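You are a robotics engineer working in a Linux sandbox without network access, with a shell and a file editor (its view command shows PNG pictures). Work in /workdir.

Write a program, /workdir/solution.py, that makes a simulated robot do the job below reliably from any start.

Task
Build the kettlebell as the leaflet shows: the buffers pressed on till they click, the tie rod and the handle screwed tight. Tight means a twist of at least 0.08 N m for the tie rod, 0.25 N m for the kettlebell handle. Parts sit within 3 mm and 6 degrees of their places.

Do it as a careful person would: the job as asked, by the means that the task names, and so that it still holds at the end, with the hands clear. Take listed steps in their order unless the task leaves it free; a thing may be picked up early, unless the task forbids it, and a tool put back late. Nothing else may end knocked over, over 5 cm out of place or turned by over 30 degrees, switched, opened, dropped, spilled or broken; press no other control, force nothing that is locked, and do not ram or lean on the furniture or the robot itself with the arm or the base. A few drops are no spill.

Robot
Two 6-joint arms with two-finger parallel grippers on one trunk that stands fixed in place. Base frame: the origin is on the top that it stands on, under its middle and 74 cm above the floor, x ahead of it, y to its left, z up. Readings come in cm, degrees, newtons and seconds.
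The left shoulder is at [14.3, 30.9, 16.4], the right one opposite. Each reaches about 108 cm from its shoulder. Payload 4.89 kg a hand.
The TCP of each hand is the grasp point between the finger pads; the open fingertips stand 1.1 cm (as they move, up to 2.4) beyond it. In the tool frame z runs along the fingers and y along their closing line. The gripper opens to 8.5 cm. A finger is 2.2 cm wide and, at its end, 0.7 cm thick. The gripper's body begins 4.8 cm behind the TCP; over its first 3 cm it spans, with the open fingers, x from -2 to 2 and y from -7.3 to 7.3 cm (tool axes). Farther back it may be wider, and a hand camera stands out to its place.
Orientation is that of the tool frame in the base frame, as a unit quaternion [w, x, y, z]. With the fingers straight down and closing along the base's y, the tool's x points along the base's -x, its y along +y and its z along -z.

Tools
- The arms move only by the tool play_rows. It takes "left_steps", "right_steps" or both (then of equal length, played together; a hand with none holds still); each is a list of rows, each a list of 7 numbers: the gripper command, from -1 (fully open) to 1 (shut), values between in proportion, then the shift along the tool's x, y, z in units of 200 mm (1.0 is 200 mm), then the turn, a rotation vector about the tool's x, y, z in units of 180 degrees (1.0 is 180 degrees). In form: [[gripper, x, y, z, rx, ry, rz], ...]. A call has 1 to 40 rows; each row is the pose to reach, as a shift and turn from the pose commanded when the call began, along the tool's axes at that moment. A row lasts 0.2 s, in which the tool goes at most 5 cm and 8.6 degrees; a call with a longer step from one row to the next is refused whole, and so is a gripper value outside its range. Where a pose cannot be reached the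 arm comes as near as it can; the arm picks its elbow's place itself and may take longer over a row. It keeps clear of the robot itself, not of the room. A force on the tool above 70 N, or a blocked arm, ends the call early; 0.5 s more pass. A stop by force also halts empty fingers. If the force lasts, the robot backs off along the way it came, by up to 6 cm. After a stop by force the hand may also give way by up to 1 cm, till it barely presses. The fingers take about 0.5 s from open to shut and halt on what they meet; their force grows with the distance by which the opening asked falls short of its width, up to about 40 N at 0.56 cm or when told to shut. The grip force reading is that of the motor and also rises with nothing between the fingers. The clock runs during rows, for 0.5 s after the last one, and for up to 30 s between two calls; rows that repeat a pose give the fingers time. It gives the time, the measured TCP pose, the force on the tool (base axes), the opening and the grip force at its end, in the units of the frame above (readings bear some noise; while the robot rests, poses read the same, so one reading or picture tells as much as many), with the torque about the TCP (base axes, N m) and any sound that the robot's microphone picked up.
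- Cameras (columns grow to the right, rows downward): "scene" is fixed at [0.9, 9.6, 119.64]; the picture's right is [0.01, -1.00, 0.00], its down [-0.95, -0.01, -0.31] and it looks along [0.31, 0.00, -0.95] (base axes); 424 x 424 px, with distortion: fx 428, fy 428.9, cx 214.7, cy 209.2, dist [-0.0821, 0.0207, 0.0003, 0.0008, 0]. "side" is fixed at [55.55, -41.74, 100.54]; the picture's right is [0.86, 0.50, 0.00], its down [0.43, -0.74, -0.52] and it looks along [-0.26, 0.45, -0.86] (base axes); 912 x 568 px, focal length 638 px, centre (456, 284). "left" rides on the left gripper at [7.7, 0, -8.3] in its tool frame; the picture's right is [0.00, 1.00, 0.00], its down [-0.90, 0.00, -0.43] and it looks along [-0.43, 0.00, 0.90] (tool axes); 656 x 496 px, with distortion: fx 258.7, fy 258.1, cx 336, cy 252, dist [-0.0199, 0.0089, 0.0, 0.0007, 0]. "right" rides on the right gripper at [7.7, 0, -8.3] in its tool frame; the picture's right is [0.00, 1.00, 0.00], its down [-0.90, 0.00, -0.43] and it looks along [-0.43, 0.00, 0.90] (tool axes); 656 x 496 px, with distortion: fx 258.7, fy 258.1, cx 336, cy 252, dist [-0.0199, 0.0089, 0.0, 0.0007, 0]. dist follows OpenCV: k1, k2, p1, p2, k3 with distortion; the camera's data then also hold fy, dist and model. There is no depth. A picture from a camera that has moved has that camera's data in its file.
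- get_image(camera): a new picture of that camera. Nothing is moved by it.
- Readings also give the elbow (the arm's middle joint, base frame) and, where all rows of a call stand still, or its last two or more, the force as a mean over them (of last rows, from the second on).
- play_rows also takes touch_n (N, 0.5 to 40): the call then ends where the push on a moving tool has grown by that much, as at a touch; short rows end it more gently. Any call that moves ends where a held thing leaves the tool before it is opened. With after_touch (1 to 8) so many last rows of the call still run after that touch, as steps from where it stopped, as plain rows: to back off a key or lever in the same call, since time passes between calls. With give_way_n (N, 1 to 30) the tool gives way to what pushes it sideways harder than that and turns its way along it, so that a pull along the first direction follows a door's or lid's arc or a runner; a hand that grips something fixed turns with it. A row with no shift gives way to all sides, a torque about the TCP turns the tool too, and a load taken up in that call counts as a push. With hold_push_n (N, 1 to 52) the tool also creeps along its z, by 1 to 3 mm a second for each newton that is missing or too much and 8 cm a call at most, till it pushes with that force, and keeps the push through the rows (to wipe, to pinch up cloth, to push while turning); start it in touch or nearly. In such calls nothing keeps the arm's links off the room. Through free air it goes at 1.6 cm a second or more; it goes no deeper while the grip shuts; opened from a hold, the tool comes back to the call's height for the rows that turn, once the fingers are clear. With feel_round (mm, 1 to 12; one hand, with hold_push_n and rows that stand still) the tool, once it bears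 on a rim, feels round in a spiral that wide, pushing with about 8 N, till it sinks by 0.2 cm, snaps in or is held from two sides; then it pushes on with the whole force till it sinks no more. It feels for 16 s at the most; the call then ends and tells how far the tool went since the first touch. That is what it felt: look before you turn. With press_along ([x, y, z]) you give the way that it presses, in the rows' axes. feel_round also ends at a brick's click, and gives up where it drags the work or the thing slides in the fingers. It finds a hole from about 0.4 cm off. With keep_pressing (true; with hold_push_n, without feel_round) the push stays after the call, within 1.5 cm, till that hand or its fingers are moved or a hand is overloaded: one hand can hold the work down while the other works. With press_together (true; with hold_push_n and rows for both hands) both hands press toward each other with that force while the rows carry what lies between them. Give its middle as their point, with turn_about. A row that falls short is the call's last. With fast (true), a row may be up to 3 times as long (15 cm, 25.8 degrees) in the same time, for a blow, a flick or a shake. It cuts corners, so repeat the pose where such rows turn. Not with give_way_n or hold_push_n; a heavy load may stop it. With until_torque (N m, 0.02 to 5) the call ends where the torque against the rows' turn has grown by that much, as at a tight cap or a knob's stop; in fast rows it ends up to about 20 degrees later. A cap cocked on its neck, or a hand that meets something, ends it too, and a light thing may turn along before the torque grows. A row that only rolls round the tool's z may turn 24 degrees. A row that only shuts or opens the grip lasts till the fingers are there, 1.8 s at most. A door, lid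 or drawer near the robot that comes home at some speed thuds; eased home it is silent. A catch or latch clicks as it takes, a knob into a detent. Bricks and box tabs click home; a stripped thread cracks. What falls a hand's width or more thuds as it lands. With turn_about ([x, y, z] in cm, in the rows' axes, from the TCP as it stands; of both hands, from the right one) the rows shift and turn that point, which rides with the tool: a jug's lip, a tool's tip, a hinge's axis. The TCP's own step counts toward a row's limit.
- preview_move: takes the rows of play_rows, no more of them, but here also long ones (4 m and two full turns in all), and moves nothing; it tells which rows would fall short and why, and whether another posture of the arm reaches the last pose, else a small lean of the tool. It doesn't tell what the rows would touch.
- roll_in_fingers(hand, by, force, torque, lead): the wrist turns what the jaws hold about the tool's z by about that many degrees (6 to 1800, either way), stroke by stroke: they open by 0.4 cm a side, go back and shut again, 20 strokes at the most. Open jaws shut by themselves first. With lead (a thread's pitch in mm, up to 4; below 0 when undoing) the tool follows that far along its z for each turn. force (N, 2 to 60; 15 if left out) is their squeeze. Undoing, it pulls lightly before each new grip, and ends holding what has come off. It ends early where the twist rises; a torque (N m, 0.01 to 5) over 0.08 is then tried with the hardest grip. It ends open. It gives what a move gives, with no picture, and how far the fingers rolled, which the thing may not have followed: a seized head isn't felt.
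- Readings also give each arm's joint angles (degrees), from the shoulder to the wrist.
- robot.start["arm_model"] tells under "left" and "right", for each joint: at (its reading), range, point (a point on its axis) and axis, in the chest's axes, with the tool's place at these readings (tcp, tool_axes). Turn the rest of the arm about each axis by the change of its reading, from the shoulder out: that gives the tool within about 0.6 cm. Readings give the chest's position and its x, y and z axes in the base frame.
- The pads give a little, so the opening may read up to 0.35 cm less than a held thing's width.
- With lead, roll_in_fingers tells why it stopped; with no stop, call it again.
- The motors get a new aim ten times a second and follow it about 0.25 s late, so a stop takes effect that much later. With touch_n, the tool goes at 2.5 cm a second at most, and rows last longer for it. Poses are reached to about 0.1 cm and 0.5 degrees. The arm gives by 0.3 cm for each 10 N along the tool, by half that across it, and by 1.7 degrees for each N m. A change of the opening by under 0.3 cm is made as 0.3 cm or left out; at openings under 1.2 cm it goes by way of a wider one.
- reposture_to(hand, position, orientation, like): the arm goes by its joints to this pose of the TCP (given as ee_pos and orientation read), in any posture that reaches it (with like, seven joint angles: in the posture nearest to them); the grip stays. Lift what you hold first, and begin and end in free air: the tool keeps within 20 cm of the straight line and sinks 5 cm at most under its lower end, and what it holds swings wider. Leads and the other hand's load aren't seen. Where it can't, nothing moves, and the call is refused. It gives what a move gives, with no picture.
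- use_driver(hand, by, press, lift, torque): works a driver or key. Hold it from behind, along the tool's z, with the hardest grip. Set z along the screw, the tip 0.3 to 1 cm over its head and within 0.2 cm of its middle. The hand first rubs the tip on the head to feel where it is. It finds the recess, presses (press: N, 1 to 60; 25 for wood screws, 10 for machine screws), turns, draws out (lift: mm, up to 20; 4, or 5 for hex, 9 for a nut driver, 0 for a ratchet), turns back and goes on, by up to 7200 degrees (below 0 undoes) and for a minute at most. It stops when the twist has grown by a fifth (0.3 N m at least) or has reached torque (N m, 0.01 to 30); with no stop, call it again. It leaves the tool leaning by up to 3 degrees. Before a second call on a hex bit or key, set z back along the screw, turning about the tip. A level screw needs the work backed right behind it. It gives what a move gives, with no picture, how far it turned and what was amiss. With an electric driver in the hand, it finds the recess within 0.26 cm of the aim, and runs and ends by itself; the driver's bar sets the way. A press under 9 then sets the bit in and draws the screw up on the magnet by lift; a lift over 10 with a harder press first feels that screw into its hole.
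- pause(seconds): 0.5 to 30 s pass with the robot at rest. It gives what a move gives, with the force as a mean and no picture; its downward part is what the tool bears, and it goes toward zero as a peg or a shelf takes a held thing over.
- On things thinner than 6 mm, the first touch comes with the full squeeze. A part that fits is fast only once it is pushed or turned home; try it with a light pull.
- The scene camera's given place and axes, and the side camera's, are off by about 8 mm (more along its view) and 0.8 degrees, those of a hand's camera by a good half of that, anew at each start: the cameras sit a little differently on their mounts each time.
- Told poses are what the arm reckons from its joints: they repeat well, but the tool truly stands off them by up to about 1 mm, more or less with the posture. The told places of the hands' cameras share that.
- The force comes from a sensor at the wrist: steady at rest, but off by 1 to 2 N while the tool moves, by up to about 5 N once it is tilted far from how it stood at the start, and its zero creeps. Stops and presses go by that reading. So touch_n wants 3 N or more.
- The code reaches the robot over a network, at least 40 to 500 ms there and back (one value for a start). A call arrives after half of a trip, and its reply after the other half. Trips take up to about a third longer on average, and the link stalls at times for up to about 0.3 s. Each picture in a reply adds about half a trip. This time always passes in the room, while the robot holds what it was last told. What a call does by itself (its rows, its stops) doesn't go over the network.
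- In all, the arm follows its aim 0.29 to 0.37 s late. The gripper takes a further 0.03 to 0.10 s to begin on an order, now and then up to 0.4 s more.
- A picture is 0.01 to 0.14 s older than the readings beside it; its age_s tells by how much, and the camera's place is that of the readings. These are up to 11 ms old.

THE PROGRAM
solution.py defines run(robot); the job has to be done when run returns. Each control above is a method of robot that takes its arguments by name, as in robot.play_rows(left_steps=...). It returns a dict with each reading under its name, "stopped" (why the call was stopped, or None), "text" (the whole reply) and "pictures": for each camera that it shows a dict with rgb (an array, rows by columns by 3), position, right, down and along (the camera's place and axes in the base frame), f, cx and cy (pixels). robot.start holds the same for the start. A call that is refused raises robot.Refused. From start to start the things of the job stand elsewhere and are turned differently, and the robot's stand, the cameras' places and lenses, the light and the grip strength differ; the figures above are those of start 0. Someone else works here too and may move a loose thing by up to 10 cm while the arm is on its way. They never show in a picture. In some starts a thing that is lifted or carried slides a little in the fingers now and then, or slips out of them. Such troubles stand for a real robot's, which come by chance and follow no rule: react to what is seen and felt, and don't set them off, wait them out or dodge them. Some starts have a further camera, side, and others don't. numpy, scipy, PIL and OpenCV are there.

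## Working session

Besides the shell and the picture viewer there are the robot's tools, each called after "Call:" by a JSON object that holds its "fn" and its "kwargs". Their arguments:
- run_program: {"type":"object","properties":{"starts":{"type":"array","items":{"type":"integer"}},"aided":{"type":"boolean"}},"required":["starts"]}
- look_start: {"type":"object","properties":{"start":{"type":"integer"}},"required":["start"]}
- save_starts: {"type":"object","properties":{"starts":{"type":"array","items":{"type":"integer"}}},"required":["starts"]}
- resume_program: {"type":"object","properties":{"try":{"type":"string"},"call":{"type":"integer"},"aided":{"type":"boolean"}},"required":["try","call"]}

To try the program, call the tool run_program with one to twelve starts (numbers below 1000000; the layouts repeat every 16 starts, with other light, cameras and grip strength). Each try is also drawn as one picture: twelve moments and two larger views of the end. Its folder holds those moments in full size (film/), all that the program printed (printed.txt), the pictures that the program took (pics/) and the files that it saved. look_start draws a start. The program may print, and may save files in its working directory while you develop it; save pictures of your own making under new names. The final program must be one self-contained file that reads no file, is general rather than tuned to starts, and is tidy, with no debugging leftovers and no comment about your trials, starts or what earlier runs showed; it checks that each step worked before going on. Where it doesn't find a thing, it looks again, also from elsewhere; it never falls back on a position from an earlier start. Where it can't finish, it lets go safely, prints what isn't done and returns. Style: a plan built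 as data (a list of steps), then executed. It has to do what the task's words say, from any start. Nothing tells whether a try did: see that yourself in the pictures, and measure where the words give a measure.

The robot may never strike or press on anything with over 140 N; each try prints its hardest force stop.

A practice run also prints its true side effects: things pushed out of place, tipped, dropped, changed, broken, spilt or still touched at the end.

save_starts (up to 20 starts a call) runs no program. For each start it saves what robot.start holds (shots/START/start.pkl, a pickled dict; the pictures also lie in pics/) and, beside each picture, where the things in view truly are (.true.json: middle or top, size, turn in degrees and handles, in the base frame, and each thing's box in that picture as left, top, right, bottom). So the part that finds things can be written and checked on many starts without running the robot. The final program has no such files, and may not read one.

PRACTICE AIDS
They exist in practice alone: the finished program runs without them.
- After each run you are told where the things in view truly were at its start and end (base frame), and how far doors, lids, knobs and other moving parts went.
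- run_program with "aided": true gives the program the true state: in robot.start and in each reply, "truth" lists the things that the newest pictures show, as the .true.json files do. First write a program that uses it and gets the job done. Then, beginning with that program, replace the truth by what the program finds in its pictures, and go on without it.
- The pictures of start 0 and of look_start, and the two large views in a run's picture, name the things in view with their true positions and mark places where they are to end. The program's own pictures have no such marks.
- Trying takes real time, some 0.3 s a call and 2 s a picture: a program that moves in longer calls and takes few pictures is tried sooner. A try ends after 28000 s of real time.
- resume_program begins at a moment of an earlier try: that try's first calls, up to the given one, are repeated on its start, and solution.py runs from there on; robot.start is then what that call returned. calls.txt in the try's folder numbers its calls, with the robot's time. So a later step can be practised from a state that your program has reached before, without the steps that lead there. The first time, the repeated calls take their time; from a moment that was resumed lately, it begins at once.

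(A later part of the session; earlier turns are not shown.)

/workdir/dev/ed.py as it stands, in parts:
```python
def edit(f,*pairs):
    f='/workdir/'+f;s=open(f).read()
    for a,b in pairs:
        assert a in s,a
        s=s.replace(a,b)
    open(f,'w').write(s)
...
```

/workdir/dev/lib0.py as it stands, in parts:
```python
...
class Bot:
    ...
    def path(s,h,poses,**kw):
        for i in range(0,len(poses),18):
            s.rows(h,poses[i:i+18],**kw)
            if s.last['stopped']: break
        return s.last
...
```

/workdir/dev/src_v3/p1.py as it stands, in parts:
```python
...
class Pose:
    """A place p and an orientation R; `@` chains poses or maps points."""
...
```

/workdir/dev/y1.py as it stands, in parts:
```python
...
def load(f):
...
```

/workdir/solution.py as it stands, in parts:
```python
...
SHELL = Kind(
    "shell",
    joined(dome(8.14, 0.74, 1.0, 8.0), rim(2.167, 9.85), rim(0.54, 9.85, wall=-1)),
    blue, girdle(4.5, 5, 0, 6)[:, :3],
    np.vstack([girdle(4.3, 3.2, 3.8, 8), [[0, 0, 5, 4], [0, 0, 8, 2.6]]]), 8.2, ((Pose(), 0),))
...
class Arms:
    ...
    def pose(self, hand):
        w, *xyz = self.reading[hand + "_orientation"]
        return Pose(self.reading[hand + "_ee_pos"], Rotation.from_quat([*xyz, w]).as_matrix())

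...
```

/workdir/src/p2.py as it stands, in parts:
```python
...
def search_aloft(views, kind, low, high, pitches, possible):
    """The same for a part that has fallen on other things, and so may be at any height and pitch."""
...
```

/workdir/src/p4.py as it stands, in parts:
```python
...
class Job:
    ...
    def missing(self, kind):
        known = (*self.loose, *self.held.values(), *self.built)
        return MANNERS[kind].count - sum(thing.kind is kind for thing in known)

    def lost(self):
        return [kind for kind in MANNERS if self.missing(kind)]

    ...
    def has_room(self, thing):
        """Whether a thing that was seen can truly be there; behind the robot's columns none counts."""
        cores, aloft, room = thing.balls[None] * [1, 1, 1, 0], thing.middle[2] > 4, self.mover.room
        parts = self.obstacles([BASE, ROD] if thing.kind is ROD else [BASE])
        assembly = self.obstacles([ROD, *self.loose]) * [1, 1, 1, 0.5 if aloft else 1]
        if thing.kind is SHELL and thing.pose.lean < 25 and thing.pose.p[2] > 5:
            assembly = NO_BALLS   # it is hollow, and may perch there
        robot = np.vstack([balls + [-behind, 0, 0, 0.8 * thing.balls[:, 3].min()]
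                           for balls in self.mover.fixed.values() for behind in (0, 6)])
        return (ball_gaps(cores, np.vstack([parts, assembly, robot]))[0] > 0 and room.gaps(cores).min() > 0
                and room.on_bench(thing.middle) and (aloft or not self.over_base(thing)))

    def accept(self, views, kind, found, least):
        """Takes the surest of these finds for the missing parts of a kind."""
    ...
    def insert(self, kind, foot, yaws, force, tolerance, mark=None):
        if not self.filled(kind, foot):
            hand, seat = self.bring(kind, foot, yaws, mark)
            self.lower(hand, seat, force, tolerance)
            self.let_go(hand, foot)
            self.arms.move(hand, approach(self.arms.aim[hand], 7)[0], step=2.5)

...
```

```bash
cd /workdir && sed -n 290,645p src/p4.py
```

```text
        self.claim_seats(views)
        for pitches, kind in itertools.product(((0,), (90, 60, 30)), self.lost()):
            if self.missing(kind):
                self.accept(clear, kind, search_aloft(clear, kind, low, high, pitches, self.has_room), 0.57)

    def survey(self):
        """Looks over the whole table, from more and more places while parts are missing."""
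        views, slant, self.loose, self.mover.floor = [], next(self.slants), [], Mover.HIGH_FLOOR
        for hand in ("right", "left"):
            if hand not in self.held:
                self.arms.jaws(hand, FULL_OPENING)
                views += self.looks(hand, [downward((x + slant / 5, y, 36), yaw + slant)
                                           for x, y, yaw in SURVEY[hand]])
            if hand not in self.gauged:
                self.gauge(hand, [view for view in views if view.hand == hand])
            corner = bench_corner(views)
            if corner is not None:
                self.mover.room = Room(corner, 0)
        self.find_base(views, self.base.p[:2] - 13, self.base.p[:2] + 13)
        self.scan(views, rests=slice(1))
        self.scan(views, rests=slice(1, None))
        for point in map(np.array, SECOND_LOOKS):
            if self.lost():
                self.scan(self.looks_at(point), point - 16, point + 16)
        if self.lost():
            self.caution = max(0, self.caution - 0.04)
        self.mover.floor = CARRY_HEIGHT - 1

    def look_round(self, point):
        """Looks anew round a place where something is amiss, and then everywhere if need be."""
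        low, high = point[:2] - 14, point[:2] + 14
        views = self.looks_at(point)
        if length((point - self.base.p)[:2]) < 10:
            self.find_base(views, low, high)
        self.loose = [thing for thing in self.loose if np.abs(thing.middle - point)[:2].max() > 13]
        self.scan(views, low, high)
        self.scan(views, low - 12, high + 12)
        if self.lost():
            self.scan_aloft(self.looks_at(self.base.p), self.base.p[:2] - 10, self.base.p[:2] + 10)
        if self.lost():
            self.survey()
            self.scan_aloft(views, low, high)

    def measure(self, view, thing, thorough):
        """Measures a loose part near where it was last seen; returns whether it is there."""
        turns = thing.kind is CARRIER or abs(thing.pose.R[2, 2]) < 0.7
        pose, sure = settle([view], thing.kind, thing.pose, (1, 1, 0, 0, 0, 8 * turns), thorough)
        if sure > 0.35:
            thing.pose = pose
        return sure > 0.35

    def refind(self, hand, grip):
        """Looks at a part from where the hand waits to take it."""
        thing, expected = grip.thing, grip.thing.middle
        view = self.look(hand).behind(self.obstacles([thing]))
        if not self.measure(view, thing, thorough=True):
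            self.phantoms.append(expected)
            self.misses.append(grip.tool)
            raise Setback(f"the {thing.kind.name} is not where it was", expected)
        if ends_swapped([view], thing):
            raise Setback(f"the {thing.kind.name} is the other way round")
        if length(thing.middle - expected) > 0.8:
            raise Setback(f"the {thing.kind.name} has moved a little")

    def inspect(self, hand, grip):
        """Looks at a part between the open fingers."""
        thing = grip.thing
        view = self.look(hand).behind(self.obstacles([thing]))
        seen = self.measure(view, thing, thorough=False)
        if seen and thing.kind is WEIGHT and thing.pose.lean < 10 and grip.rank < 10:
            if top_is_smooth(view, thing.pose):
                thing.pose = thing.pose @ WEIGHT.flip
                raise Setback("the weight stands on its pin")
        if ends_swapped([view], thing):
            raise Setback(f"the {thing.kind.name} is the other way round")

    def refind_base(self, view):
        turns = not self.count(SHELL)
        pose, sure = fit([view], self.assembly().outline, self.base, (0.3, 0.3, 0, 0, 0, 2 * turns))
        if sure < 0.35:
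            raise Setback("the base is not where it was", self.base.p)
        self.base = pose

    def measure_grip(self, hand, views, offset=0 * Z):
        """Measures how a part sits in the fingers; it can slide between the pads and pivot there."""
        thing, pads = self.held[hand], Pose(1.5 * Z)
        views = [view.bare() if thing.kind is ROD else view for view in views]  # it lies between the knuckles
        spin = 2 * (thing.kind in (CARRIER, HANDLE))
        near = (0.15, 0.05, 0.15, 0.5, 1.5, spin), (4, 3, 2, 1.5)
        far = (0.6, 0.05, 0.6, 0.5, 6, spin), (20, 14, 9, 6, 4, 3, 2, 1.5)

        def measured(slide, freedom, handicap):
            def grip(x):
                return nudged(pads.raised(slide), x) @ pads.inverse() @ thing.pose

            def trace(view, x):
                return view.trace(thing.kind.outline, view.tools[hand].shifted(offset) @ grip(x))

            x, counts = adjust(views, trace, *freedom)
            return support(counts) - handicap, grip(x)

        slid = 0
        if thing.kind is ROD and self.arms.opening(hand) < 1.2:   # it hangs by its thread
            slid = max(0, 15 - (thing.pose.inverse() @ pads).p[2])
        sure, pose = max((measured(slid, near, 0), measured(slid, far, 0.1), measured(slid + 0.8, far, 0.1),
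                          *(measured(slid + slide, near, 0.05) for slide in (0.4, 0.8, 1.2))),
                         key=lambda each: each[0])
        middle = self.arms.pose(hand) @ pose @ thing.kind.middle
        if sure < 0.28 or thing.kind is BUFFER and not views[0].shows(red, middle):
            raise Setback(f"the {thing.kind.name} is not seen at the fingertips")
        self.hold(hand, Thing(thing.kind, pose))

    # ------------------------------------------------------------ taking and putting down

    def ways_to_take(self, things, snug, ignore=()):
        """The ways to grip one of these parts, in groups from the straightest on."""
        def way(hand, grip):
            if not any(np.less(grip.tool.gap(miss), (1.5, 25)).all() for miss in self.misses):
                return self.mover.way(hand, approach(grip.tool), grip.opening(snug), [grip.thing, *ignore],
                                      purpose=grip, snug=snug)

        grips = sorted((grip for thing in things for grip in grips_on(thing)), key=lambda grip: grip.rank)
        for _, group in itertools.groupby(grips, key=lambda grip: grip.rank):
            yield itertools.starmap(way, itertools.product(HANDS, group))

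    def in_the_way(self, things):
        """The loose parts without which one of these could be taken."""
        for thing in things:
            others = [other for other in self.loose if other is not thing and other.kind is not ROD]
            for other in sorted(others, key=lambda other: ball_gaps(other.balls[None], thing.balls)[0])[:3]:
                if any(map(any, self.ways_to_take([thing], True, [other]))):
                    yield other

    def pick(self, things):
        """Takes one of these parts; returns the hand, or None where none can be got at."""
        for snug in (False, True):
            for ways in map(best_of, self.ways_to_take(things, snug)):
                way = self.mover.enter(ways)
                if way:
                    self.take(way.hand, way.purpose, snug)
                    return way.hand
                self.misses += [way.purpose.tool for way in ways]
        return None

    def take(self, hand, grip, snug):
        arms, thing = self.arms, grip.thing
        arms.jaws(hand, grip.opening(snug))
        self.refind(hand, grip)
        above, *_, at = approach(grip.tool)
        arms.move(hand, above)
        if arms.line(hand, at, step=2, touch_n=5):
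            self.misses.append(at)
            arms.line(hand, above)
            raise Setback(f"the fingers met something at the {thing.kind.name}", thing.middle)
        self.inspect(hand, grip)
        arms.jaws(hand, 0)
        if abs(arms.opening(hand) - grip.width) > 0.55:
            self.misses.append(at)
            arms.jaws(hand, grip.opening(snug))
            arms.line(hand, above, step=2.5)
            raise Setback(f"the fingers missed the {thing.kind.name}", thing.middle)
        pose, held_at = arms.pose(hand).inverse() @ thing.pose, grip.pose.p * Z
        self.loose.remove(thing)
        self.hold(hand, Thing(thing.kind, pose.shifted((grip.pose.inverse() @ held_at - pose @ held_at) * Y)))
        arms.move(hand, above, step=0.5 if self.over_base(thing) else 2.5)

    def ways_to_shove(self, thing):
        """The ways for shut fingers to push a part on the table to where it has more room."""
        others, balls = self.obstacles([thing]), thing.balls
        for ahead in heading(np.arange(0, 360, 15)):
            room = ball_gaps(np.array([balls + [*far * ahead, 0] for far in (0, 2, 4, 6)]), others)
            if room.min() < min(room[0], 0) - 0.3 or length((thing.middle + 6 * ahead - self.base.p)[:2]) < 9:
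                continue
            behind = np.max((thing.middle - balls[:, :3]) @ ahead + balls[:, 3]) + 1.3
            place = (thing.middle - behind * ahead) * [1, 1, 0] + 0.3 * Z
            for yaw, tilt, far in itertools.product(range(0, 360, 30), range(-45, 46, 15), (3.5, 6.5)):
                start = pinch(0, bearing(ahead) + yaw, tilt).shifted(place)
                end = start.shifted(far * ahead)
                poses = [*approach(start), start.toward(end, 0.5), *approach(end)[::-1]]
                for hand in HANDS:
                    yield self.mover.way(hand, poses, 0.1, [thing], purpose=thing, snug=True,
                                         cost=abs(tilt) / 30 - far - min(room[-1], 3))

    def shove(self, things):
        """Pushes one of these hemmed-in parts out into the open, if that can be done."""
        way = next(filter(None, (self.mover.enter(self.ways_to_shove(thing)) for thing in things)), None)
        if way:
            arms, hand = self.arms, way.hand
            arms.jaws(hand, 0)
            if not arms.line(hand, way.poses[3], step=2, touch_n=5):
                arms.line(hand, way.poses[5], step=0.5, touch_n=15, free=False)
            arms.move(hand, approach(arms.aim[hand])[0], step=2.5)
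            arms.jaws(hand, FULL_OPENING)
            self.look_round(way.purpose.middle)
        return way

    def free_spots(self, kind, near, wanted):
        """Some places on the table with room for a part, each with a cost. The best are roomy, near and
        in the middle of the table; a part that was in the way of wanted ones goes well away."""
        spots = table_grid((14, -54), (48, 52), 4).reshape(-1, 3)
        size = {WEIGHT: 4.5, ROD: 8}.get(kind, kind.radius)
        room = ball_gaps(np.c_[spots + 3 * Z, np.full(len(spots), size)][:, None], self.obstacles())
        cost = length((spots - near)[:, :2]) / 15 - room.clip(max=5)
        cost += (24 - spots[:, 0]).clip(0) + (np.abs(spots[:, 1]) - 35).clip(0) / 3
        for place in (*self.phantoms, *(thing.middle for thing in wanted), *[near] * bool(wanted)):
            cost += (12 + size - length((spots - place)[:, :2])).clip(0)
        chosen = []
        for k in np.argsort(cost):
            if room[k] > 0 and all(length(spots[k] - spot) > 7 for spot, _ in chosen):
                chosen.append((spots[k], cost[k]))
        return chosen[:10]

    def awkwardness(self, thing):
        """Up to 2 for a part that could not be taken straight where it is."""
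        for k, ways in zip(range(2), self.ways_to_take([thing], False)):
            if any(way and self.mover.can_clear(way) for way in ways):
                return k
        return 2

    def ways_to_put(self, hand, rest, opening, wanted):
        """The ways to bring the held part to this rest on the table, or the tie rod into its block."""
        kind, grip = self.held[hand].kind, self.held[hand].pose.inverse()
        level = 0 if abs(grip.R[2, 1]) > 0.7 else -bearing(grip.R[:, 1])
        to_block = kind is ROD and rest.lean < 10
        spots = [(self.block.p, 0)] if to_block else self.free_spots(kind, self.arms.pose(hand).p, wanted)
        centred = rest.shifted(-(rest @ kind.middle) * [1, 1, 0])
        for (spot, cost), yaw, roll in itertools.product(spots, range(0, 360, 30), (0, 180)):
            part = upright(spot, yaw) @ centred @ upright(0 * Z, level + roll)
            tool = part @ grip
            drop = max(0, 0.2 - tool.p[2] - lowest_corner(tool.R, self.arms.opening(hand)))
            tool = tool.raised(drop)
            way = self.mover.way(hand, [tool.raised(CARRY_HEIGHT), tool, *approach(tool)[::-1]], opening,
                                 cost=cost / 2, purpose=Thing(kind, part))
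            if way and drop < (1.3 if kind is BUFFER else 0.8):
                yield replace(way, merit=way.merit - 5 * self.awkwardness(way.purpose))

    def put_down(self, hand, wanted=()):
        """Sets the held part down, upright if that can be done; the tie rod is rather laid down."""
        arms, kind = self.arms, self.held[hand].kind
        opening = min(arms.opening(hand) + MANNERS[kind].play, FULL_OPENING)
        rests = [rest for rest, _ in kind.rests][::-1 if kind is ROD else 1]
        rests += [kind.flip] if self.held[hand].pose.lean < 45 else []
        ways = (self.mover.enter(self.ways_to_put(hand, rest, opening, wanted)) for rest in rests)
        way = next(filter(None, ways), None)
        if way is None:
            raise Setback(f"there is no place to put the {kind.name} down")
        tool = way.poses[1]
        if arms.line(hand, tool.raised(6 if kind is ROD else 2), step=2, touch_n=8):
            self.phantoms.append(way.purpose.middle)
            raise Setback(f"there is no room for the {kind.name}", way.purpose.middle)
        arms.line(hand, tool.raised(-0.15), step=0.3, touch_n=4, free=False)
        arms.jaws(hand, opening)
        self.unhold(hand)
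        self.loose.append(way.purpose)
        arms.move(hand, way.poses[-1], step=2.5)

    def fetch(self, kind):
        """Returns a hand that holds such a part. What has to be taken askew, or is in the way,
        is first set down at a better place."""
        for _ in range(8):
            for hand, held in list(self.held.items()):
                if held.kind is kind and ready(held):
                    return hand
                self.put_down(hand, [thing for thing in self.loose if thing.kind is kind is not held.kind])
            things = [thing for thing in self.loose if thing.kind is kind]
            things = list(filter(self.over_base, things)) or things
            if not things:
                raise Setback(f"no {kind.name} is in sight", [self.base.p, *self.drops][-1])
            if not (self.pick(things) or self.pick(list(self.in_the_way(things))) or self.shove(things)):
                self.misses.clear()
                raise Setback(f"the {kind.name} is out of reach", things[0].middle)
        raise Setback(f"the {kind.name} cannot be taken from above")

    # ------------------------------------------------------------ building in

    def bring(self, kind, foot, yaws, mark=None):
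        """Fetches a part and holds it over its seat, with the fingers at one of these yaws on the
        base. A mark is the outline round the seat that the part has to meet. Returns hand and seat."""
        manner, hand = MANNERS[kind], self.fetch(kind)
        grip = self.held[hand].pose.inverse()
        spin = 0 if kind is CARRIER else bearing(grip.R[:, 1])

        def way_in(yaw):
            tool = self.base @ upright(foot, yaw - spin) @ grip
            above = tool.raised(manner.hover)
            poses = [above.shifted(manner.aside * np.cross(tool.R[:, 1], Z)), above, tool]
            return self.mover.way(hand, poses, manner.width + manner.release, [BASE], purpose=yaw - spin)

        way = self.mover.enter(map(way_in, yaws))
        if way is None:
            raise NoWay(f"the seat of the {kind.name} is out of reach")
        view = self.look(hand)
        self.refind_base(self.on_assembly(view))
        base = self.base
        if mark:
            pose, sure = fit([self.on_assembly(view)], mark, base, (0.1, 0.1, 0, 0, 0, 0), (3, 2, 1.5))
            base = pose if sure > 0.3 and pose.gap(base)[0] < 0.3 else base
        self.measure_grip(hand, [view])
        seat = base @ upright(foot, way.purpose)
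        self.arms.move(hand, self.tool_for(hand, seat.raised(manner.hover)))
        return hand, seat

    def feel_round(self, hand, force):
        down = (-Z @ self.arms.aim[hand].R).tolist()
        self.arms.play(hand, [self.arms.aim[hand]] * 2, hold_push_n=force, feel_round=4, press_along=down)

    def lower(self, hand, seat, force, tolerance):
        """Lowers the held part till it rests on its seat, feeling round where it catches."""
        arms, kind = self.arms, self.held[hand].kind
        entry, beyond = seat.raised(MANNERS[kind].entry + 0.6), seat.raised(-0.8)
        arms.move(hand, self.tool_for(hand, entry), step=2, touch_n=8)
        for _ in range(3):
            self.measure_grip(hand, [self.look(hand)])
            arms.move(hand, self.tool_for(hand, entry))
            touched = arms.line(hand, self.tool_for(hand, beyond), step=0.4, touch_n=force, free=False)
            if touched and self.height(hand, seat) > tolerance:
                self.feel_round(hand, force + 4)
            if touched and abs(self.height(hand, seat)) <= tolerance:
                return
            arms.move(hand, self.tool_for(hand, entry), step=2)
        raise Setback(f"the {kind.name} does not go into its seat")

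    def let_go(self, hand, foot, yaw=0):
        """Leaves the held part in the assembly."""
        kind = self.held[hand].kind
        self.arms.jaws(hand, MANNERS[kind].width + MANNERS[kind].release)
        self.unhold(hand)
        self.built.append(Thing(kind, upright(foot, yaw)))

    def insert(self, kind, foot, yaws, force, tolerance, mark=None):
        if not self.filled(kind, foot):
            hand, seat = self.bring(kind, foot, yaws, mark)
            self.lower(hand, seat, force, tolerance)
            self.let_go(hand, foot)
            self.arms.move(hand, approach(self.arms.aim[hand], 7)[0], step=2.5)

    def insert_carrier(self):
        self.insert(CARRIER, MANNERS[CARRIER].seat * Z, range(0, 360, 60), 6, 0.35)

    def insert_weight(self, k):
        lift = MANNERS[WEIGHT].seat * Z
        holes = joined(*(moved(HOLE, seat) for seat in SEATS if not self.filled(WEIGHT, seat)), TUBE_TOP)
        self.insert(WEIGHT, SEATS[k] + lift, (60 * k, 60 * k + 180), 6, 0.45, moved(holes, lift))

    def insert_rod(self):
        tube = moved(TUBE_TOP, MANNERS[CARRIER].seat * Z)
        self.insert(ROD, MANNERS[ROD].seat * Z, range(0, 360, 30), 5, 0.5, tube)

    def probe(self, hand, seats, high, low, force):
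        """Lowers the held part from one height to another over these seats in turn, till it gets
        down without a touch; returns that seat."""
        arms = self.arms
        for seat in seats:
            above, below = (self.tool_for(hand, seat.raised(height)) for height in (high, low))
            arms.line(hand, above, step=0.4, free=False)
            if not arms.line(hand, below, step=0.2, touch_n=force, free=False):
```

```bash
cd /workdir && grep -n "def search_aloft" -A40 src/p2.py; cat dev/ed.py; ls runs/042 | head -30
```

```text
473:def search_aloft(views, kind, low, high, pitches, possible):
474-    """The same for a part that has fallen on other things, and so may be at any height and pitch."""
475-    kind, found = replace(kind, tint=any_colour) if kind is WEIGHT else kind, []
476-    for pitch in pitches:
477-        R, period = about(0, pitch), 360 if pitch % 90 else 180 if pitch else kind.rests[0][1]
478-        heights = np.arange(2, 14.5 if kind is SHELL else 12, 1.2 if pitch else 0.6)
479-        rests = [Pose(z * Z - R @ kind.middle, R) for z in heights]
480-        scored = [each for rest in rests for each in guesses(views, kind, rest, period, low, high)]
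481-        starts = []
482-        for guess in leading(scored, None):
483-            if possible(Thing(kind, guess)) and all(guess.gap(start)[0] > 1.5 for start in starts):
484-                starts.append(guess)
485-        found += [settle(views, kind, guess, (1, 1, 1, 10, 10, 8 * bool(period)), bool(pitch))
486-                  for guess in starts[:4]]
487-    return found
488-
489-
490-def bench_corner(views):
491-    places = table_grid((56, 46), (82, 80), 0.5).reshape(-1, 3)
492-    score = likeness(views, BENCH, np.array([-40, -60, 0]), places, np.eye(3))
493-    return places[score.argmax(), :2] if score.max() > 0.25 else None
494-
495-
496-def calibrated(views, mount, outline, pose):
497-    """The mount of a camera, and the pose of an upright thing that it saw from many sides."""
498-    def trace(view, x):
499-        camera = view.tools[view.hand] @ nudged(mount, x[6:])
500-        return view.trace(outline, nudged(pose, x), camera=camera)
501-
502-    spread = (1, 1, 0, 0, 0, 5, 0.5, 0.5, 0.5, 0.6, 0.6, 0.6)
503-    x, counts = adjust(views, trace, spread, (12, 8, 6, 4, 3, 2, 1.5, 1.5))
504-    return nudged(mount, x[6:]), nudged(pose, x), counts
def edit(f,*pairs):
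    f='/workdir/'+f;s=open(f).read()
    for a,b in pairs:
        assert a in s,a
        s=s.replace(a,b)
    open(f,'w').write(s)
def swap(f,a,b,new):
    f='/workdir/'+f;s=open(f).read();i=s.index(a);j=s.index(b,i);open(f,'w').write(s[:i]+new+s[j:])ls: cannot access 'runs/042': No such file or directory
```

```bash
cd /workdir && ls; ls -d */ | head -50; ls -dt runs/* 2>/dev/null | head; cat dev/y1.py; cat dev/hook.py | head -80
```

```text
dev
mk.sh
pics
runs
shots
solution.py
src
start0
dev/
pics/
runs/
shots/
src/
start0/
runs/042_start69
runs/041_start69
runs/040_start69
runs/039_start64
runs/038_start64
runs/037_start69
runs/036_start69
runs/035_start61
runs/034_start69
runs/033_start62
import sys,glob,pickle,numpy as np
sys.path.insert(0,'/workdir')
from solution import *
np.set_printoptions(precision=2,suppress=True,linewidth=200)
def load(f):
    d=pickle.load(open(f,'rb'));r=d['read'];s=d['state']
    tools={}
    for h in HANDS:
        w,*xyz=r[h+'_orientation'];tools[h]=Pose(r[h+'_ee_pos'],Rotation.from_quat([*xyz,w]).as_matrix())
    mounts={h:Pose(*m) for h,m in s['mounts'].items()}
    v=View(d['pic'],d['hand'],tools,mounts)
    robot=[arm_balls(h,np.delete(r[h+'_joint angles'],2),np.vstack([PALM,finger_balls(max(r[h+'_width'],0.1))]))[0] for h in HANDS]
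    return d,v.behind(np.vstack([MAST,*robot]))
if __name__=='__main__':
    rows=[]
    for f in sorted(glob.glob('/workdir/runs/037_start69/v*.pkl'),key=lambda f:int(f.split('/v')[-1][:-4]))[4:]:
        d,v=load(f)
        if d['read'][d['hand']+'_width']<5: continue
        T=d['truth'];T=T['things'] if isinstance(T,dict) else T
        t=[x for x in T if 'shell' in x['name']][0]
        seat=Pose(*d['state']['base'])@Pose(5.9*Z)
        p,s=fit([v],SHELL.outline,seat.raised(0.2),(0.1,0.1,0.3,1,1,0))
        rows.append((round(t['centre'][2]-10.9,1),*(p@(9.85*Z)-seat@(9.85*Z)),p.lean,s))
    rows=np.array(sorted(rows));print(rows[::4]);
    for m in (rows[:,0]<0.1,rows[:,0]>0.1): print(m.sum(),rows[m].min(0),rows[m].max(0))


# ---- DEV HOOK
import pickle, traceback, time, os
np.set_printoptions(precision=2, suppress=True, linewidth=220)
_LOG = open("log.txt", "w", buffering=1)
_S = {"n": 0, "v": 0, "job": None, "depth": 0}
def _log(*a): print("  " * _S["depth"], *a, file=_LOG, sep="")
def _f(x):
    if isinstance(x, Pose): return f"<{x.p} yaw {x.yaw:.1f} lean {x.lean:.1f}>"
    if isinstance(x, Thing): return f"{x.kind.name}{_f(x.pose)}"
    if isinstance(x, Kind): return x.name
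    if isinstance(x, Grip): return f"{_f(x.thing)} rank {x.rank}"
    if isinstance(x, View): return x.name
    if isinstance(x, (list, tuple)): return "[" + ", ".join(map(_f, x[:6])) + "]"
    if isinstance(x, float): return f"{x:.2f}"
    if isinstance(x, Way): return f"way {x.hand} {_f(x.poses[0])} m{x.merit:.1f}"
    if callable(x): return "f"
    if isinstance(x, np.ndarray) and x.size > 14: return "arr"
    return str(x).replace("\n", "")
class _Robot:
    def __init__(s, r): s.r, s.start, s.Refused = r, r.start, r.Refused
    def __getattr__(s, name):
        def call(**k):
            _S["n"] += 1
            r = getattr(s.r, name)(**k)
            if name == "get_image":
                _S["pic"] = r["pictures"][k["camera"]]; _S["truth"] = r.get("truth"); return r
            if name == "preview_move":
                if "fall short" in r["text"]: _log(f"#{_S['n']} PREVIEW ", r["text"][:200])
                return r
            h = k.get("hand") or ("left" if "left_steps" in k else "right")
            w, *xyz = r[h + "_orientation"]; P = Pose(r[h + "_ee_pos"], Rotation.from_quat([*xyz, w]).as_matrix())
            o = {a: b for a, b in k.items() if not a.endswith(("_steps", "along"))}
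            heard = [l for l in r["text"].splitlines() if l.startswith("heard")]
            _log(f"#{_S['n']} t{r['t']:.0f} {h[0].upper()} {len(k.get(h + '_steps', []))}r {o or ''} {P.p} y{wrap(P.yaw - 180):.1f} l{180 - P.lean:.1f} w{r[h + '_width']} F{np.array(r[h + '_force']).round(1)} T{np.array(r[h + '_torque'])} {(r['stopped'] or '')[:70]} {heard or ''}")
            if name != "play_rows" or "feel_round" in k: _log("   TEXT ", " | ".join(l for l in r["text"].splitlines() if not l.startswith(("left_", "right_", "chest", "t:")))[:400])
            return r
        return call
_settle = settle
def settle(views, kind, guess, *a):
    q = _S.get("quiet"); _S["quiet"] = True; r = _settle(views, kind, guess, *a); _S["quiet"] = q
    if not q: _log(f"settle {(r[0].p - guess.p)} {r[1]:.2f}")
    return r
def _wrap(owner, name, after=None):
    f = getattr(owner, name) if owner else globals()[name]
    def g(*a, **k):
        _log(f"> {name} " + " ".join(map(_f, a[1 if owner else 2:])))
        _S["depth"] += 1; t = time.process_time()
        try:
            r = f(*a, **k)
            extra = after(*a) if after else ""
            if r is not None or extra or time.process_time() - t > 3: _log(f"= {_f(r) if r is not None else ''} {extra} ({time.process_time() - t:.1f}s)")
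            return r
        except Exception as e:
            _log(f"! {type(e).__name__} {e}"); raise
        finally: _S["depth"] -= 1
    if owner: setattr(owner, name, g)
    else: globals()[name] = g
_look = Job.look
def _plain(job):
    P = lambda p: None if p is None else (p.p, p.R)
    return dict(base=P(job.base), block=P(job.block), room=(job.mover.room.corner, job.mover.room.doubt), floor=job.mover.floor,
                loose=[(t.kind.name, P(t.pose)) for t in job.loose], built=[(t.kind.name, P(t.pose)) for t in job.built],
                held={h: (t.kind.name, P(t.pose)) for h, t in job.held.items()}, mounts={h: P(m) for h, m in job.mounts.items()})
def _look2(self, hand):
    v = _look(self, hand); _S["v"] += 1; v.name = f"v{_S['v']}"
    _log(f"#{_S['n']} LOOK {v.name} {hand}")
    read = {k: x for k, x in self.arms.reading.items() if k != "pictures"}
    pickle.dump(dict(pic=_S["pic"], hand=hand, read=read, state=_plain(self), truth=_S["truth"], call=_S["n"]), open(v.name + ".pkl", "wb"))
    return v
Job.look = _look2
_adjust = adjust
def adjust(views, trace, spread, spans):
    x, c = _adjust(views, trace, spread, spans)
    if not _S.get("quiet"): _log(f"adjust x{x} sup {support(c):.2f} n{c.sum(0)}")
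    return x, c
_search = search
def search(views, kind, *a, **k):
    _S["quiet"] = True; r = _search(views, kind, *a, **k); _S["quiet"] = False
```

```bash
cd /workdir && python3 - <<'E'
import sys; sys.path.insert(0,'dev')
from ed import edit
edit('src/p4.py',
("""        for pitches, kind in itertools.product(((0,), (90, 60, 30)), self.lost()):
            if self.missing(kind):
                self.accept(""","""        for pitches, kind in itertools.product(((0,), (90, 60, 30)), self.lost()):
            if self.missing(kind):
                pitches = (0, 30) if kind is SHELL and 0 in pitches else pitches   # it looks alike at both
                self.accept("""),
("thing.pose.lean < 25 and thing.pose.p[2] > 5","thing.pose.lean < 40 and thing.pose.p[2] > 5"))
E
./mk.sh && python3 dev/fake.py 2>&1 | tail -5; awk 'length>110' solution.py; grep -n "scan_aloft\|search_aloft\|LOOK" runs/042_start69/log.txt | head -40
```

```text
11 ok calls 320 rows 1577 noway 6 ['relay weight 30->lean0'] 10s
12 ok calls 332 rows 1564 noway 1 ['relay weight 15->lean0', 'relay weight 15->lean0'] 14s
13 ok calls 333 rows 1603 noway 3 ['relay weight 15->lean0', 'relay buffer 15->lean0', 'one watch'] 20s
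14 ok calls 332 rows 1633 noway 2 ['relay weight 15->lean0', 'relay handle 90->lean96', 'one watch'] 14s
15 ok calls 336 rows 1583 noway 5 ['relay weight 15->lean0', 'relay buffer 15->lean0', 'relay buffer 30->lean0'] 17s
7:      #4 LOOK v1 right
13:      #7 LOOK v2 right
19:  #13 LOOK v3 right
34:#16 LOOK v4 right
50:#23 LOOK v5 right
59:      #28 LOOK v6 right
65:      #31 LOOK v7 right
71:  #37 LOOK v8 right
86:#40 LOOK v9 right
104:      #47 LOOK v10 left
107:      #50 LOOK v11 right
110:      #53 LOOK v12 left
121:      #55 LOOK v13 left
124:      #58 LOOK v14 right
127:      #61 LOOK v15 left
129:    > scan_aloft [v13, v14, v15] [ 24.88 -12.5 ] [44.88  7.5 ]
138:      #65 LOOK v16 left
144:      #68 LOOK v17 left
157:      #75 LOOK v18 left
160:      #78 LOOK v19 right
163:      #81 LOOK v20 left
174:      #83 LOOK v21 left
177:      #86 LOOK v22 right
180:      #89 LOOK v23 left
182:    > scan_aloft [v21, v22, v23] [ 24.88 -12.5 ] [44.88  7.5 ]
192:      #94 LOOK v24 right
198:      #97 LOOK v25 right
210:      #103 LOOK v26 left
213:      #106 LOOK v27 right
215:      #108 LOOK v28 right
227:      #111 LOOK v29 left
230:      #114 LOOK v30 right
232:      #116 LOOK v31 right
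234:    > scan_aloft [v29, v30, v31] [ 24.88 -12.5 ] [44.88  7.5 ]
244:      #121 LOOK v32 left
250:      #124 LOOK v33 left
261:      #129 LOOK v34 left
264:      #132 LOOK v35 right
266:      #134 LOOK v36 right
278:      #137 LOOK v37 left
```

```bash
cd /workdir && sed -n 120,136p runs/042_start69/log.txt | cut -c1-260; cat > dev/y2.py <<'E'
from y1 import *
import time
for trio in ((13,14,15),(21,22,23),(29,30,31)):
    ds,vs=zip(*[load(f'/workdir/runs/042_start69/v{k}.pkl') for k in trio])
    base=Pose(*ds[0]['state']['base'])
    for pitches in ((0,),(30,)):
        t=time.time()
        r=search_aloft(list(vs),SHELL,base.p[:2]-10,base.p[:2]+10,pitches,lambda th: th.pose.p[2]>5 and th.pose.lean<40)
        print(trio,pitches,[(p.p.round(1),round(p.lean),round(s,2)) for p,s in r],round(time.time()-t,1))
E
cd dev && python3 y2.py
```

```text
      #54 t992 L 7r  [33.   -3.19 28.  ] y-159.9 l0.3 w1.48 F[-0.1  0.2 -0.2] T[-0.03  0.01  0.01]  
      #55 LOOK v13 left
      #56 t995 L 7r  [13.17  2.71 40.07] y-175.2 l0.2 w1.48 F[ 1.4  0.3 -0.3] T[-0.04  0.2   0.01]  
      #57 t997 R 7r  [36.86 -2.51 28.06] y0.0 l0.1 w6.04 F[0.2 0.3 0. ] T[-0.04  0.04  0.01]  
      #58 LOOK v14 right
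      #59 t999 R 6r  [ 38.82 -19.31  40.06] y-21.5 l0.3 w6.04 F[0.3 0.3 0.2] T[-0.05  0.07 -0.01]  
      #60 t1001 L 7r  [33.02 -1.82 28.  ] y160.1 l0.2 w1.48 F[-0.1 -0.3  0.6] T[0.03 0.   0.  ]  
      #61 LOOK v15 left
      = [v13, v14, v15]  (0.3s)
    > scan_aloft [v13, v14, v15] [ 24.88 -12.5 ] [44.88  7.5 ]
      adjust x[-0.08 -0.03  0.    0.    0.    0.  ] sup 0.36 n[401 148]
      aloft shell [34.  -2.5 13.9]l2:0.74 [33.9 -3.  12.1]l1:0.33 [34.4 -2.1 10.5]l0:0.30 [35.2 -5.5  4.6]l1:0.28
      =  missing [] (0.5s)
> bring shell [0.  0.  5.9] range(0, 360, 30)
  #62 t1003 L 4r  [34.45 -2.44 30.75] y180.0 l1.9 w1.48 F[-0.6  0.8 -0.5] T[-0.13 -0.07  0.  ]  
  > take left shell<[33.81 -2.51  8.85] yaw -0.0 lean 1.7> rank 0 False
    #64 t1005 L 2r  [34.46 -2.44 30.74] y180.0 l1.9 w6.4 F[-0.5  0.6 -0.7] T[-0.11 -0.06  0.  ]  
(13, 14, 15) (0,) [(array([33.8, -2.5,  8.9]), 2, np.float64(0.74)), (array([34.7, -2.5,  6.3]), 1, np.float64(0.36)), (array([31.8, -6. ,  5.9]), 1, np.float64(0.26))] 0.7
(13, 14, 15) (30,) [(array([33.7, -2.8,  8.9]), 29, np.float64(0.66)), (array([33.7, -2.2,  8.9]), 26, np.float64(0.66)), (array([34.4, -2.5,  6. ]), 29, np.float64(0.36))] 16.9
(21, 22, 23) (0,) [(array([34.4, -2.8,  8.8]), 1, np.float64(0.67)), (array([34.6, -2.3,  7. ]), 2, np.float64(0.35)), (array([37.8, -2.5,  7.1]), 1, np.float64(0.27))] 0.8
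(21, 22, 23) (30,) [(array([34.1, -3. ,  8.9]), 29, np.float64(0.63)), (array([34.4, -2.5,  8.8]), 28, np.float64(0.6)), (array([34.5, -2.5,  6.6]), 30, np.float64(0.32))] 17.6
(29, 30, 31) (0,) [(array([34.3, -2.7,  8.8]), 1, np.float64(0.64)), (array([34.6, -2.8,  7.1]), 2, np.float64(0.34)), (array([37.2, -1.1,  7.4]), 1, np.float64(0.3))] 0.8
(29, 30, 31) (30,) [(array([34. , -2.9,  8.9]), 28, np.float64(0.64)), (array([34.5, -2.9,  8.9]), 27, np.float64(0.56)), (array([34.3, -2.2,  9.2]), 28, np.float64(0.37)), (array([34.2, -2.3,  6. ]), 31, np.float64(0.34))] 17.7
```

```bash
cd /workdir && python3 - <<'E'
import sys; sys.path.insert(0,'dev')
from ed import edit
edit('src/p4.py',
("""                pitches = (0, 30) if kind is SHELL and 0 in pitches else pitches   # it looks alike at both
""",""),
("thing.pose.lean < 40 and thing.pose.p[2] > 5","thing.pose.lean < 25 and thing.pose.p[2] > 5"))
E
./mk.sh dev/hook.py && df -h /workdir | tail -1
```

```text
/dev/vda        252G   13G   69G  16% /
```

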